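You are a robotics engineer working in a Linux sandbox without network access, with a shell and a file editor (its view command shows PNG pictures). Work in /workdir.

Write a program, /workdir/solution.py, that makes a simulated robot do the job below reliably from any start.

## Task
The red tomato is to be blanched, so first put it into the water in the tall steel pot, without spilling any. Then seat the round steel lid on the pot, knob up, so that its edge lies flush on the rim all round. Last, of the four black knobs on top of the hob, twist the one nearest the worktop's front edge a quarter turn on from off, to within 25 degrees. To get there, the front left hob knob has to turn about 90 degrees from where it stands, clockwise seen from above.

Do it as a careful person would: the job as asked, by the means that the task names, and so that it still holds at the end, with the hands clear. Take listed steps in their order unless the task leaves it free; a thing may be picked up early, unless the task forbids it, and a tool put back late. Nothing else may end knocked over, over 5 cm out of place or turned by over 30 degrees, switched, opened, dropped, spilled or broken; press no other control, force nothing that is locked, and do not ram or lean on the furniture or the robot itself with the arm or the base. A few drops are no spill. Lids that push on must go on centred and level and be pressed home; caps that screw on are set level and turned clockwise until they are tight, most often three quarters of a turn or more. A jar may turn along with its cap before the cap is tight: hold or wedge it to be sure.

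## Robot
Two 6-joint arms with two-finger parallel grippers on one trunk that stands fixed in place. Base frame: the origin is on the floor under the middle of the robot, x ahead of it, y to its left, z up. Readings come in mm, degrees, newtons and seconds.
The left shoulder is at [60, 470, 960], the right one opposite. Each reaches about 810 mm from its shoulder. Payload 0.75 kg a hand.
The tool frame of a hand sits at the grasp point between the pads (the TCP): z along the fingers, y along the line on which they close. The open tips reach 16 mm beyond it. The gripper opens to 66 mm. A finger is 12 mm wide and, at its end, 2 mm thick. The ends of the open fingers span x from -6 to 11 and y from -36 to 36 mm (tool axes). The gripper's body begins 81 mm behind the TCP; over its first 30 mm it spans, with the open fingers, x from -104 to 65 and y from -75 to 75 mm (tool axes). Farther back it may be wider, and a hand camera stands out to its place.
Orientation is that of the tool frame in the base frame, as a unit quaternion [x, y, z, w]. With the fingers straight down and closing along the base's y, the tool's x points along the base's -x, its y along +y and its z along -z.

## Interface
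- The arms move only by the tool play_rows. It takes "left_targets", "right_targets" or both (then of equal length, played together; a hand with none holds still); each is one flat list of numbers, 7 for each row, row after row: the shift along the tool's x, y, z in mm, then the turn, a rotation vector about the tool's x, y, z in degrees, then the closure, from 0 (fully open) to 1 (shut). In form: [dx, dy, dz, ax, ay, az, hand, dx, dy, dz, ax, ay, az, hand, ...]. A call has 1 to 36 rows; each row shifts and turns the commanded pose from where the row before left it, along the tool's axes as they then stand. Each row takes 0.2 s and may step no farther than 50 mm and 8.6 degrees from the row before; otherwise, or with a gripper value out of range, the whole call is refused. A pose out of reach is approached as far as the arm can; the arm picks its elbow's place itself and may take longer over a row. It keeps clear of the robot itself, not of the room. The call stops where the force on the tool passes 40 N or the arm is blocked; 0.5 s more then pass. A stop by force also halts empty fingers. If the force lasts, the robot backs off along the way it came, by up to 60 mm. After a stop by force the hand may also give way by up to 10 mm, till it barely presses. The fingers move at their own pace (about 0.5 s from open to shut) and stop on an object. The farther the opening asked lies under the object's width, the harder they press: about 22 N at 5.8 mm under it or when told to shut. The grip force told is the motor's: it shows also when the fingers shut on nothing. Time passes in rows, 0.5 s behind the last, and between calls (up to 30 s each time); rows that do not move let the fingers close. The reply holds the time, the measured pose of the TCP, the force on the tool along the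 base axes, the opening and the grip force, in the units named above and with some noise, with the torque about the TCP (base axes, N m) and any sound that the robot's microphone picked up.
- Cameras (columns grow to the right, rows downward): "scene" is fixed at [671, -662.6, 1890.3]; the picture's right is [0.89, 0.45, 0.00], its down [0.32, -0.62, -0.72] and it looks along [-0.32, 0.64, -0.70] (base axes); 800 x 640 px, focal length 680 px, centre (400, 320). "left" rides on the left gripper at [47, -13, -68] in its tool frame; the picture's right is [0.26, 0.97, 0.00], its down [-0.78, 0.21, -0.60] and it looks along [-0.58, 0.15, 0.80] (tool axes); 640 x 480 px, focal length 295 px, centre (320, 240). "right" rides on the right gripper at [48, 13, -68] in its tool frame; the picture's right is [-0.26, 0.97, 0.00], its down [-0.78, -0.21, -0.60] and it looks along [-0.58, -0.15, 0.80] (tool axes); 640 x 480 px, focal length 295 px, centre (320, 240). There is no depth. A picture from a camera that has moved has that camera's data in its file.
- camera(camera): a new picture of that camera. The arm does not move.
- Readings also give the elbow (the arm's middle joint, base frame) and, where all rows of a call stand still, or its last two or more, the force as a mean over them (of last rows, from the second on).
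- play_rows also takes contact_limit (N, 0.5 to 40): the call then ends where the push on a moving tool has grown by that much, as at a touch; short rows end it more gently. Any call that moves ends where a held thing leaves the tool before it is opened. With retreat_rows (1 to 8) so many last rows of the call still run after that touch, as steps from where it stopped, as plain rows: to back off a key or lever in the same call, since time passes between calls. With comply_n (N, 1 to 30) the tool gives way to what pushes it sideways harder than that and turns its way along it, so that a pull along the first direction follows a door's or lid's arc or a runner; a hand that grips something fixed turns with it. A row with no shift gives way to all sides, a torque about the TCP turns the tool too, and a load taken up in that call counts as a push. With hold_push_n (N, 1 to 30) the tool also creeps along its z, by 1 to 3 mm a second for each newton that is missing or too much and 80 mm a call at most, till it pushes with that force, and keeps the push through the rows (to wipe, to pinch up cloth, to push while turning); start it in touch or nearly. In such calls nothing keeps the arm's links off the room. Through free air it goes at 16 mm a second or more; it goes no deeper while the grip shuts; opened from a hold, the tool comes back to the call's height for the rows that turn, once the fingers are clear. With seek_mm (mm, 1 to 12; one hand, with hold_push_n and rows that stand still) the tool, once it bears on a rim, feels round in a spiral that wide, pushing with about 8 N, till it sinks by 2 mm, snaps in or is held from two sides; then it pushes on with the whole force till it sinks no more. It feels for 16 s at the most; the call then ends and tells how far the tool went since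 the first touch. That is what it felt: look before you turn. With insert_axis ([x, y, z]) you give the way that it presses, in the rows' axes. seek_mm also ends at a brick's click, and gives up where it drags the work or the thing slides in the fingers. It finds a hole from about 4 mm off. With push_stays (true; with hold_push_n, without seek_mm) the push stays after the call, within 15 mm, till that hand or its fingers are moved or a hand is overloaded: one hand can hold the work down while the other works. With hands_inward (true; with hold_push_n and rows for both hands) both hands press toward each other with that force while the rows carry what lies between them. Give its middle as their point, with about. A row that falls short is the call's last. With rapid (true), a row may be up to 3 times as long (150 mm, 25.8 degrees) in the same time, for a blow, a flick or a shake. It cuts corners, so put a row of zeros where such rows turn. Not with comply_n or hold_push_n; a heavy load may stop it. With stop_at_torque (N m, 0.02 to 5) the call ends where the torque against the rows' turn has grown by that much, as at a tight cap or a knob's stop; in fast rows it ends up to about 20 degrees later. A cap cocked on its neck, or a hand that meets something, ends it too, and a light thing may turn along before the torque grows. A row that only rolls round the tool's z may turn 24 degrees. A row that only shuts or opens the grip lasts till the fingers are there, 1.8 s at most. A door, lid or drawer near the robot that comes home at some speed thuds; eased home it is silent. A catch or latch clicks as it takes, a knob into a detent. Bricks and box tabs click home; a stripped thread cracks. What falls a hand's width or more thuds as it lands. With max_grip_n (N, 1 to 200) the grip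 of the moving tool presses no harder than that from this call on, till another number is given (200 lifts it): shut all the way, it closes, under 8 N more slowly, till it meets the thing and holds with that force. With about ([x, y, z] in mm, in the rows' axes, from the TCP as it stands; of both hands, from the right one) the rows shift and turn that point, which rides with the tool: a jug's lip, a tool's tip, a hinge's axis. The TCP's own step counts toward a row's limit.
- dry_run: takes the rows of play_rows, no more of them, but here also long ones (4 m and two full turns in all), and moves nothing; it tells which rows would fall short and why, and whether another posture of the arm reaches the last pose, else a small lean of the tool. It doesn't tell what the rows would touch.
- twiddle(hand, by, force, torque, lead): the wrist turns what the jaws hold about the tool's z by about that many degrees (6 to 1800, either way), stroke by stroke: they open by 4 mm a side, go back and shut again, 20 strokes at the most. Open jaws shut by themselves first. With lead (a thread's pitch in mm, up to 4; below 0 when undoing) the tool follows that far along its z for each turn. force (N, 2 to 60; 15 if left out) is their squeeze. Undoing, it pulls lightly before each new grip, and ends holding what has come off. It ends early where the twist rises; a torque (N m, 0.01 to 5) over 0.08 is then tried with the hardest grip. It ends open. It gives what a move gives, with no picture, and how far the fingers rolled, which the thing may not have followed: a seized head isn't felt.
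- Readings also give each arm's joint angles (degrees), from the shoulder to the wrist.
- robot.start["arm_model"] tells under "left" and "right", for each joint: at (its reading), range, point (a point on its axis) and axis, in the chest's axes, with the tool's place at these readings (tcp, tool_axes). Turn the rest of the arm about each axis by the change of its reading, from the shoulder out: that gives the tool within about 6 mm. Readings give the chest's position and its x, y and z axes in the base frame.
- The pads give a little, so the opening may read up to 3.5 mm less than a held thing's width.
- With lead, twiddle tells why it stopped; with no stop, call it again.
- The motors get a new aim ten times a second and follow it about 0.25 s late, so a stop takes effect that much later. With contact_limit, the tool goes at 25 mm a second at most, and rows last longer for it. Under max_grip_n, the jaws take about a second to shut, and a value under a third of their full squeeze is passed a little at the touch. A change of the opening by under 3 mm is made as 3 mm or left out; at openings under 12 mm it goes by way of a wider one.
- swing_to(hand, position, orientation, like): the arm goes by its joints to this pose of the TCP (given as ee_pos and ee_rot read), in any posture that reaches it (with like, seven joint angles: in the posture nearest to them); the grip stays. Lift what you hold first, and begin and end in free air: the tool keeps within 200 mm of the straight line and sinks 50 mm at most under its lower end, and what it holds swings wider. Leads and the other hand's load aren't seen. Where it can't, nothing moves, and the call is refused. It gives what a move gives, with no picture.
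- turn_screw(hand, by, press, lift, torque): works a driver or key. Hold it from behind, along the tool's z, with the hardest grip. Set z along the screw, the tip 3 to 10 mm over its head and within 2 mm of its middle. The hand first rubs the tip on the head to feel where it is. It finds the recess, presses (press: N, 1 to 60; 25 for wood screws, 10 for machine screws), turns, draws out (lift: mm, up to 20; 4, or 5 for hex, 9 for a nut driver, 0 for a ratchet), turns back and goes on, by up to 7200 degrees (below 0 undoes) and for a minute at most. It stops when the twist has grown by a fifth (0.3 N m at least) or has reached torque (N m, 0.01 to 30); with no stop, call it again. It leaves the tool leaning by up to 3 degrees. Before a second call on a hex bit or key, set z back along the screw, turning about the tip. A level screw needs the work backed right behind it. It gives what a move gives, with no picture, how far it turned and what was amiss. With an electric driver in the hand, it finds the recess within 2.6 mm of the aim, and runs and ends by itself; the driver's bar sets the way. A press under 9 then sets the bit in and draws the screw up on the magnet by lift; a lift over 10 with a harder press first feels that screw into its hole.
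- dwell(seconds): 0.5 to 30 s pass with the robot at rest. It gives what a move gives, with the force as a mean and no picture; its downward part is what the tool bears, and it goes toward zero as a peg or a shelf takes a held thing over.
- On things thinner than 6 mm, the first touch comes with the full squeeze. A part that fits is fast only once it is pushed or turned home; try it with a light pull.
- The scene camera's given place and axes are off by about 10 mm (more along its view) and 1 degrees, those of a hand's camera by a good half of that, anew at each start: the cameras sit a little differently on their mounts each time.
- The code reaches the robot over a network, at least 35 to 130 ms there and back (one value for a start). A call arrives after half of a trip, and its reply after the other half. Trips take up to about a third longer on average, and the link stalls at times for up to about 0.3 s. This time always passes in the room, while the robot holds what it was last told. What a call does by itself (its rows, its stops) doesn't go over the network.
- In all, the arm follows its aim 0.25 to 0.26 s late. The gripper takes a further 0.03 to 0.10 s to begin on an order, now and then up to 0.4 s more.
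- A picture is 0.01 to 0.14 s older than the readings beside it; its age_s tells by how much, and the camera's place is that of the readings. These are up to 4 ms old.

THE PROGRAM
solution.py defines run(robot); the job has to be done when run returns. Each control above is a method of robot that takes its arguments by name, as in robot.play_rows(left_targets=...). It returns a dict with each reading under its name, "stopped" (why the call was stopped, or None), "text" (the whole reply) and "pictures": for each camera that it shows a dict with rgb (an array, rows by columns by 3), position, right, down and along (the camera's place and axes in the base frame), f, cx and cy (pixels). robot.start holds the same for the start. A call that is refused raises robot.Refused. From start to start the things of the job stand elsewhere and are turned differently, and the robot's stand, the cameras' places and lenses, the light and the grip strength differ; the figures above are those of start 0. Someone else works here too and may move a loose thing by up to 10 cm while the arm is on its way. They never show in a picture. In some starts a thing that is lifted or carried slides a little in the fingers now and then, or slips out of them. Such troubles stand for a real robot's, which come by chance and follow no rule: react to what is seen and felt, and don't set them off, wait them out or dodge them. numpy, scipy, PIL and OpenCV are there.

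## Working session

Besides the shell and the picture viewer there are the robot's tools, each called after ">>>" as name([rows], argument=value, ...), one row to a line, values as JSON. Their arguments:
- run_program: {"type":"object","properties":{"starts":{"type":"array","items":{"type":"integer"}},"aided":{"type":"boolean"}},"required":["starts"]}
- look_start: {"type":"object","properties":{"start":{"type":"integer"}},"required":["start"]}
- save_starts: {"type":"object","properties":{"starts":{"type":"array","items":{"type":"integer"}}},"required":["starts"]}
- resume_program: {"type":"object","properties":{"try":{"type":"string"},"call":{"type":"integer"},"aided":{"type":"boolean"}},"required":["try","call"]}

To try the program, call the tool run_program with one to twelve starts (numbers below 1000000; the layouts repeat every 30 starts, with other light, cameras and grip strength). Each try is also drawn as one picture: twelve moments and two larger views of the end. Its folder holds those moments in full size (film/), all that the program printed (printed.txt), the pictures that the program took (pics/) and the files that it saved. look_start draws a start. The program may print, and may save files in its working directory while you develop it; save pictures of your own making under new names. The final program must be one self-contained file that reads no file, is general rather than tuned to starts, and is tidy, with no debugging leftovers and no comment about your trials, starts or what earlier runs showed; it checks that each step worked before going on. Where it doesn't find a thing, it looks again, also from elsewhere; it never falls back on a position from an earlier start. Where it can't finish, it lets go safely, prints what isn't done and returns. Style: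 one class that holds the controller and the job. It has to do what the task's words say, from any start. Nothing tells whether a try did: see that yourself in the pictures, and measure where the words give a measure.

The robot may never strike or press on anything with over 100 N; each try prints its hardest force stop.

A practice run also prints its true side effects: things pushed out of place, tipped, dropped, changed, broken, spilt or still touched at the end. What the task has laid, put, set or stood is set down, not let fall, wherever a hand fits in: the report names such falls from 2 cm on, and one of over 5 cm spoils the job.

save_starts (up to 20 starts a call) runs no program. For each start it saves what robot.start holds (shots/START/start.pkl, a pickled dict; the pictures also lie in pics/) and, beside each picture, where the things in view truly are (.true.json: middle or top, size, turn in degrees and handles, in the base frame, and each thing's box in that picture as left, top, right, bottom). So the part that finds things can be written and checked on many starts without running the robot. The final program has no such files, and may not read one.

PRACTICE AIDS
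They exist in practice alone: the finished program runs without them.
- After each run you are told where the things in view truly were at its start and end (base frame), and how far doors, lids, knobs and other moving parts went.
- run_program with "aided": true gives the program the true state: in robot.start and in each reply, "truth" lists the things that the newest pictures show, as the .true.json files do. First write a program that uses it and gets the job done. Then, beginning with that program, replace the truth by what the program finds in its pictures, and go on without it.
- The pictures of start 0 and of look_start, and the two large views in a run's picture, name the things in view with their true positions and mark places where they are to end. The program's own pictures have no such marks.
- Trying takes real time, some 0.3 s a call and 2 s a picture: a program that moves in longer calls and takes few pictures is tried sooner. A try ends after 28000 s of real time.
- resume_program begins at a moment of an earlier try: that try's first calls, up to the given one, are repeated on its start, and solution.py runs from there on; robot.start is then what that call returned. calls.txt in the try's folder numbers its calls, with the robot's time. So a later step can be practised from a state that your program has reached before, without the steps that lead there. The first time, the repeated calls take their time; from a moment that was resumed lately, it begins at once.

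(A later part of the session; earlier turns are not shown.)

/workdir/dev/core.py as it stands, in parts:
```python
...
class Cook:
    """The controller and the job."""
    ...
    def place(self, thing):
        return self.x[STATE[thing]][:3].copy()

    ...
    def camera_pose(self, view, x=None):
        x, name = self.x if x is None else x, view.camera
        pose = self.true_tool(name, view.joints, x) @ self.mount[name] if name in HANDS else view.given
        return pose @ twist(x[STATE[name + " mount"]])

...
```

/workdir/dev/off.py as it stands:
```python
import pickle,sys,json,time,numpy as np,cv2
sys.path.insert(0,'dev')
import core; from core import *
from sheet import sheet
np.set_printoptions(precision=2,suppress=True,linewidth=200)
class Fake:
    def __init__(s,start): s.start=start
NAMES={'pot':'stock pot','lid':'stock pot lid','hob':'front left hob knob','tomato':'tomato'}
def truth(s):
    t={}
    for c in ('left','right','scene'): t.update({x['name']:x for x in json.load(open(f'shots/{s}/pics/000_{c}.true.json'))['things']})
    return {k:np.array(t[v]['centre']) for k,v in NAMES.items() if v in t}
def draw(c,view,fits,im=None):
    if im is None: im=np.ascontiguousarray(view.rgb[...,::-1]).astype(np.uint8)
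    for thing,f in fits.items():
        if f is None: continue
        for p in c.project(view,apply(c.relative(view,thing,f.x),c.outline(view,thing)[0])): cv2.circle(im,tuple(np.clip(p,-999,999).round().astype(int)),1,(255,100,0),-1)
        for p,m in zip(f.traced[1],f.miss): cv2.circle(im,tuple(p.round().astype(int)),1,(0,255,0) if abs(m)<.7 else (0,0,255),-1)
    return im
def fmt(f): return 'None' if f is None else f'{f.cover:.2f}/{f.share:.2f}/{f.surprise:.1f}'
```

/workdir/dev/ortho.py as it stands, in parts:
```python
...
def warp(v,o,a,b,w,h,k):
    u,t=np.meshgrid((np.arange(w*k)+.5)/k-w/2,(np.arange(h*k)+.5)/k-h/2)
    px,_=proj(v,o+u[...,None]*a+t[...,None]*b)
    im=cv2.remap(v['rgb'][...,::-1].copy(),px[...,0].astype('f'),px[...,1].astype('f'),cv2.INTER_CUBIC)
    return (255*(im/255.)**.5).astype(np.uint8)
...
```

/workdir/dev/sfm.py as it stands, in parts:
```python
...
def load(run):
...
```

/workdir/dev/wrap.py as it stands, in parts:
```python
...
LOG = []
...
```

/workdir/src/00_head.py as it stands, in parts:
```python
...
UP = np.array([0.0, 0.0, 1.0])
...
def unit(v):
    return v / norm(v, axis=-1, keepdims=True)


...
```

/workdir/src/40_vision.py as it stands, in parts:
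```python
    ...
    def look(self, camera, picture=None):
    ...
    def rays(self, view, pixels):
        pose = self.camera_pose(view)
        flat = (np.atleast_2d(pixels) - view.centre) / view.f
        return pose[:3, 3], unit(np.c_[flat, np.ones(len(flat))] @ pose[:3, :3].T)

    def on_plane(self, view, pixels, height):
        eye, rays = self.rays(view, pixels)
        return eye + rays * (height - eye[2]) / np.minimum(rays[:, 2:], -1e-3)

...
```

View /workdir/dev/a.png

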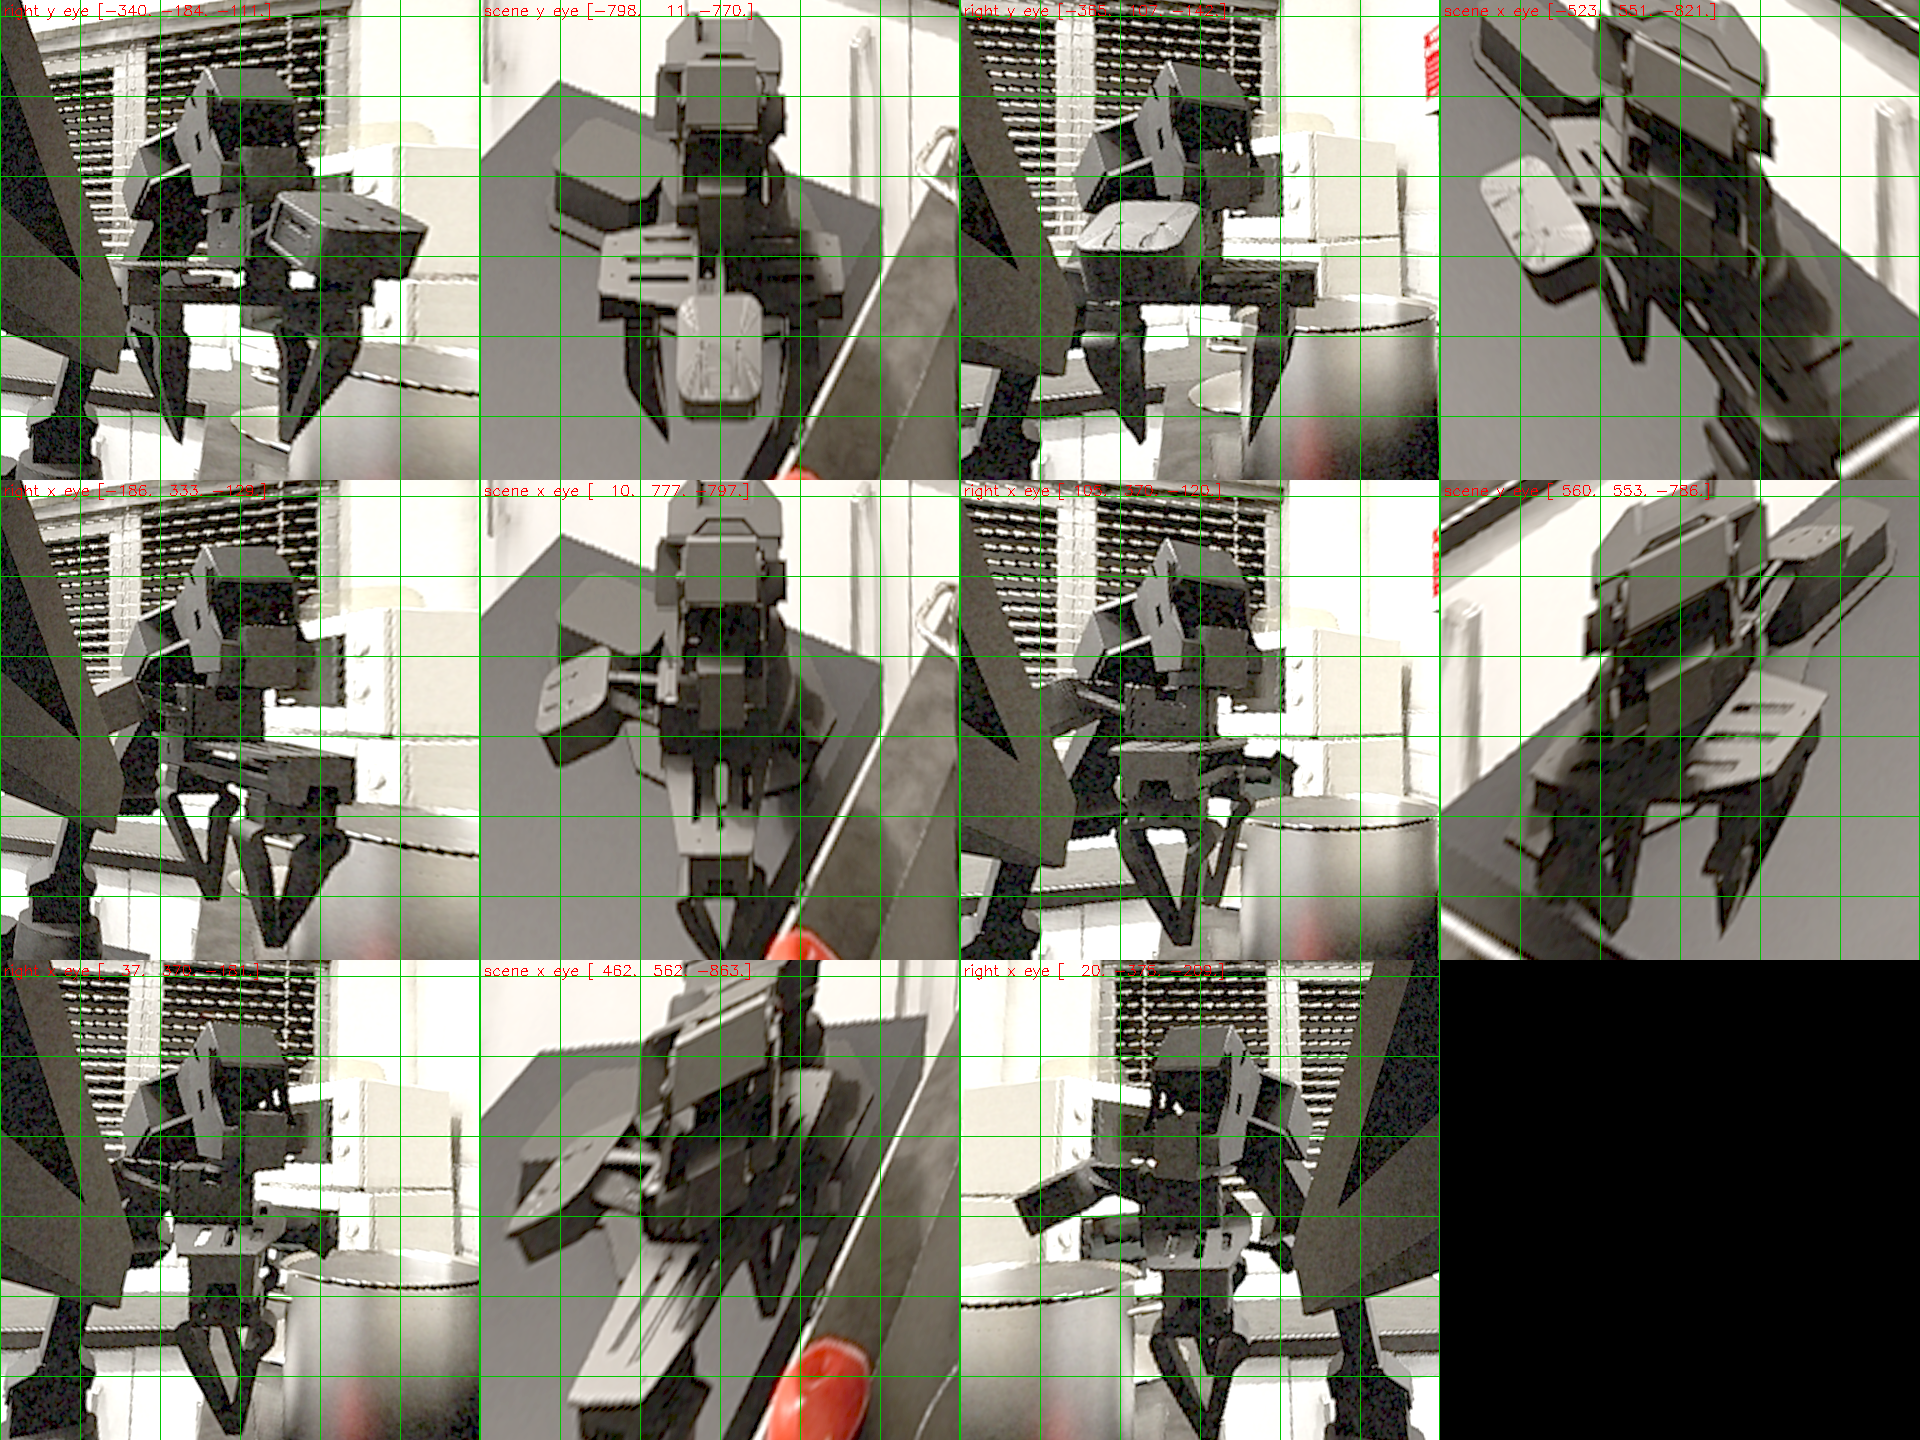

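```bash
cd /workdir; cat > dev/t7.py <<'E'
from ortho import *
LOG,(W,DR,x)=pickle.load(open('runs/005_start0/log.pkl','rb'));c=Cook(Fake(LOG[0][2]));c.x=x
v=c.look('scene',LOG[0][2]['pictures']['scene'])
print('microwave',c.on_plane(v,[(641,181),(582,118),(748,172)],935)-c.place('hob'))
tag,cam,rgb,given,f,centre,J,O=[w for w in W if w[0]=='hand' and w[1]=='right'][0]
v=SimpleNamespace(camera=cam,given=given,f=f,centre=centre,joints=J['right'])
e,r=c.rays(v,[(639-380/1.5,479-148/1.5)]);print('hood corner if y=hob+530',e+r[0]*(c.place('hob')[1]+530-e[1])/r[0,1])
ims=[]
L=[w for w in V if w['thing']=='pot' and w['cam']!='scene']
L.sort(key=lambda w:w['pose'][2,3])
for w in L[:2]+L[len(L)//2:len(L)//2+2]+[dict(pose=c.camera_pose(v),f=f,centre=centre,rgb=rgb,T={'pot':c.place('pot')*[1,1,0]})]+L[-1:]:
    o=w['T']['pot']+[0,0,1040];d=unit((o-w['pose'][:3,3])*[1,1,0]);a=np.cross(d,UP);D=np.linalg.norm((o-w['pose'][:3,3])[:2])
    k=np.sqrt(1-(115/D)**2);o=o-d*115**2/D
    im=warp(w,o,a*k,-UP,320,260,2)
    for g in(-122,-110,110,122): im[::3,int((g+160)*2)]=(0,255,0)
    for z in(936,1127): im[int((1040-z+130)*2),::3]=(0,255,0)
    ims.append(im)
cv2.imwrite('dev/a.png',np.vstack([np.hstack(ims[:3]),np.hstack(ims[3:])]))
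E
python dev/t7.py
```

```text
microwave [[ 183.88  943.57   -1.  ]
 [ -40.84 1187.56   -1.  ]
 [ 418.64 1116.63   -1.  ]]
hood corner if y=hob+530 [ 377.95  512.89 1697.27]Traceback (most recent call last):
  File "/workdir/dev/t7.py", line 14, in <module>
    im=warp(w,o,a*k,-UP,320,260,2)
  File "/workdir/dev/ortho.py", line 7, in warp
    px,_=proj(v,o+u[...,None]*a+t[...,None]*b)
         ~~~~^^^^^^^^^^^^^^^^^^^^^^^^^^^^^^^^^
  File "/workdir/dev/ortho.py", line 4, in proj
    s=apply(inverse(v['pose']),P);return v['f']*s[...,:2]/np.maximum(s[...,2:],1)+v['centre'],s[...,2]
            ^^^^^^^
NameError: name 'inverse' is not defined. Did you mean: 'reversed'?
```

View /workdir/dev/a.png

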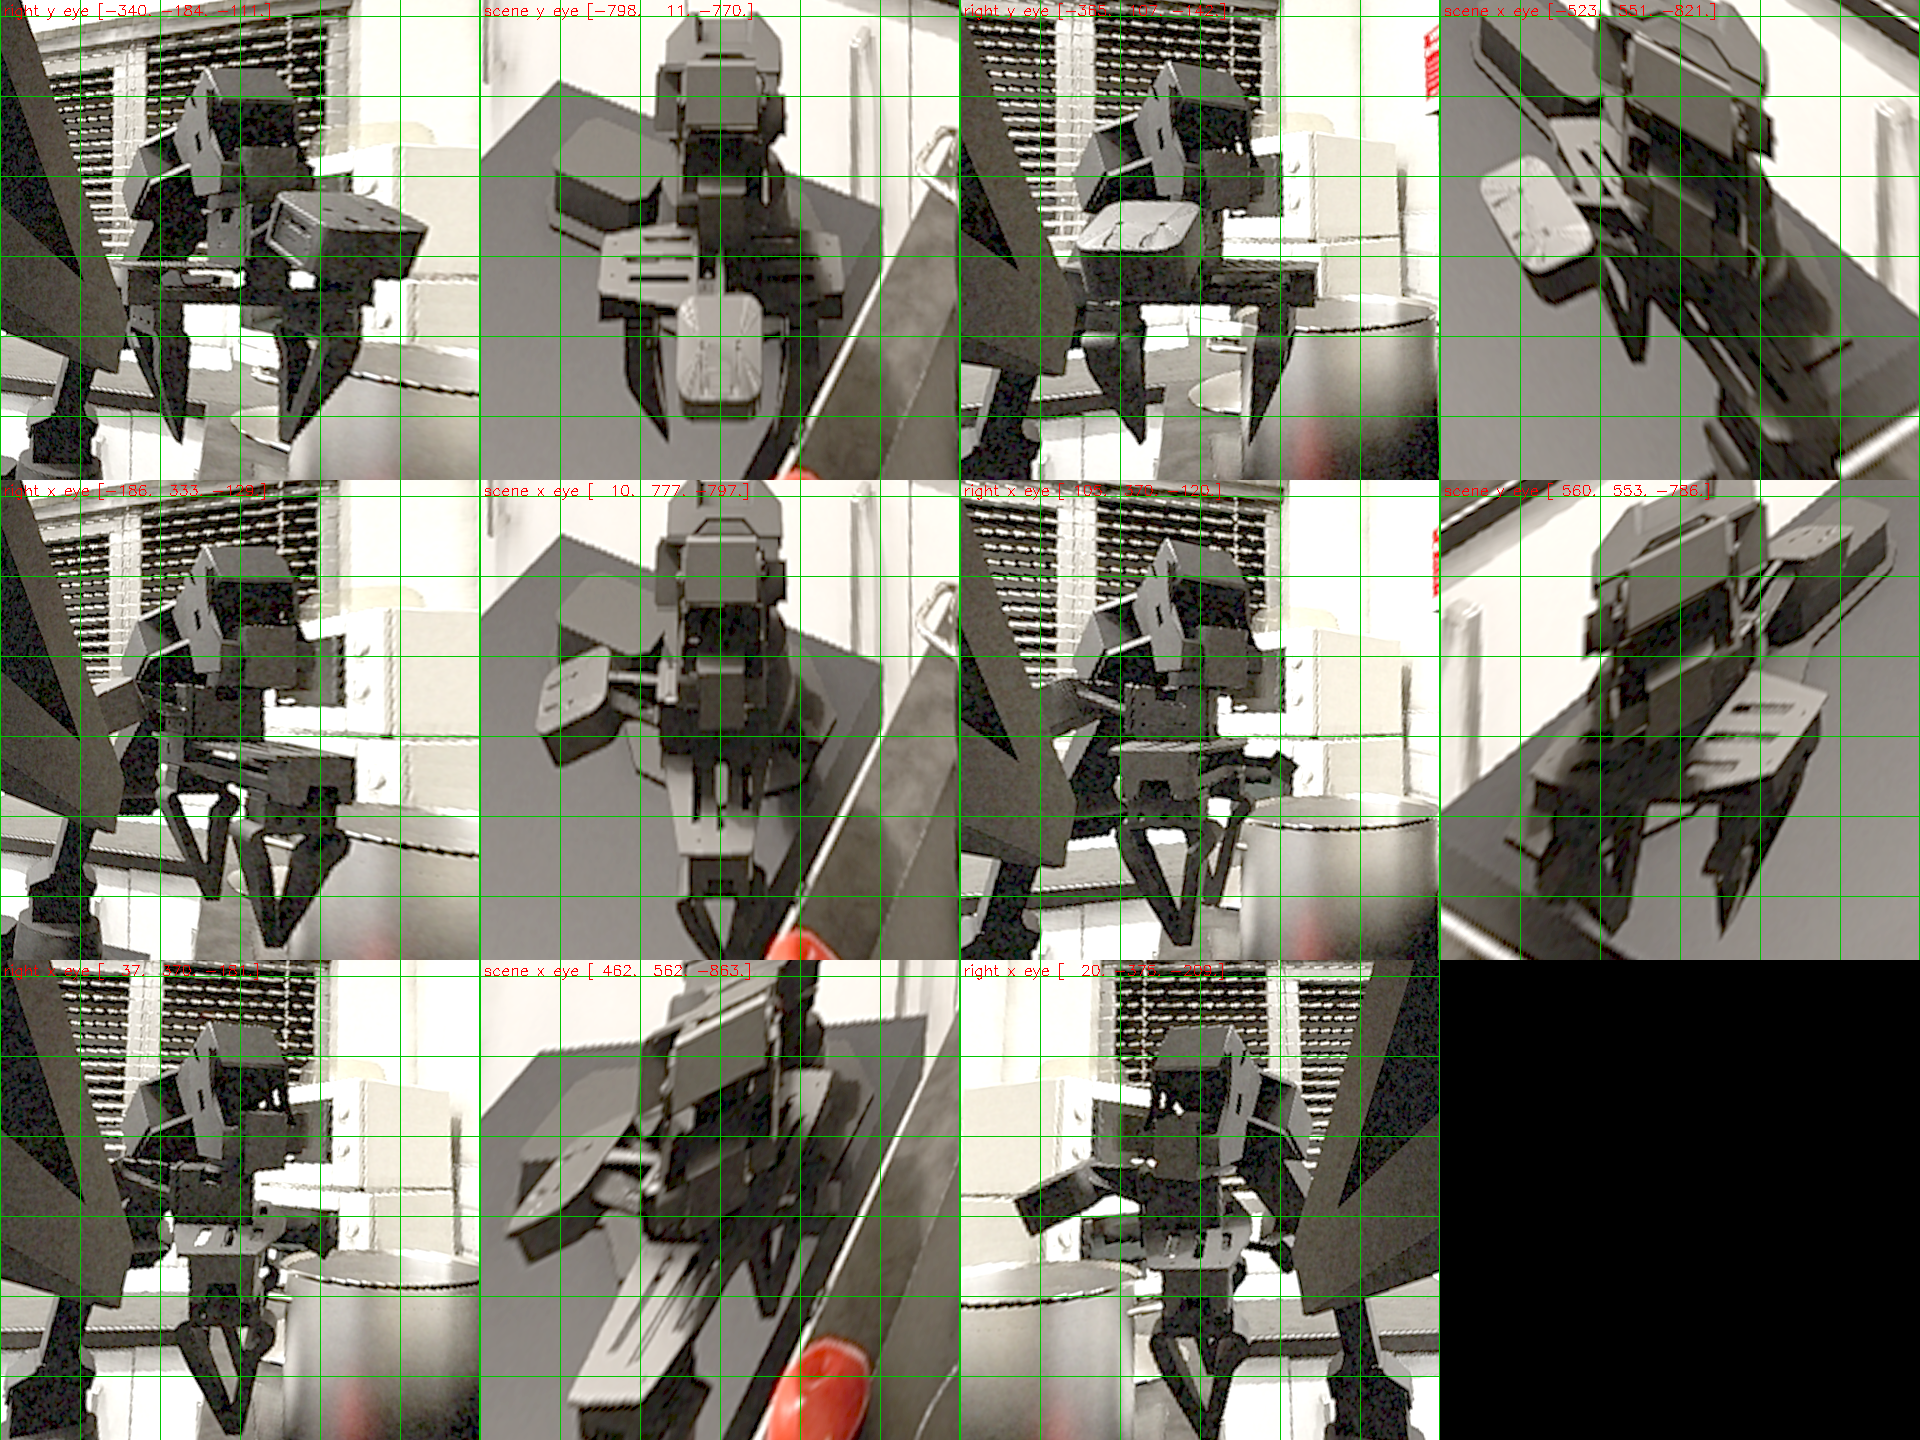

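```bash
cd /workdir; sed -i 's/inverse(/inv(/' dev/ortho.py; python dev/t7.py && python -c "
import cv2;im=cv2.imread('dev/a.png');cv2.imwrite('dev/a.png',cv2.resize(im,None,fx=.75,fy=.75,interpolation=cv2.INTER_AREA))"
```

```text
microwave [[ 183.88  943.57   -1.  ]
 [ -40.84 1187.56   -1.  ]
 [ 418.64 1116.63   -1.  ]]
hood corner if y=hob+530 [ 377.95  512.89 1697.27]
```

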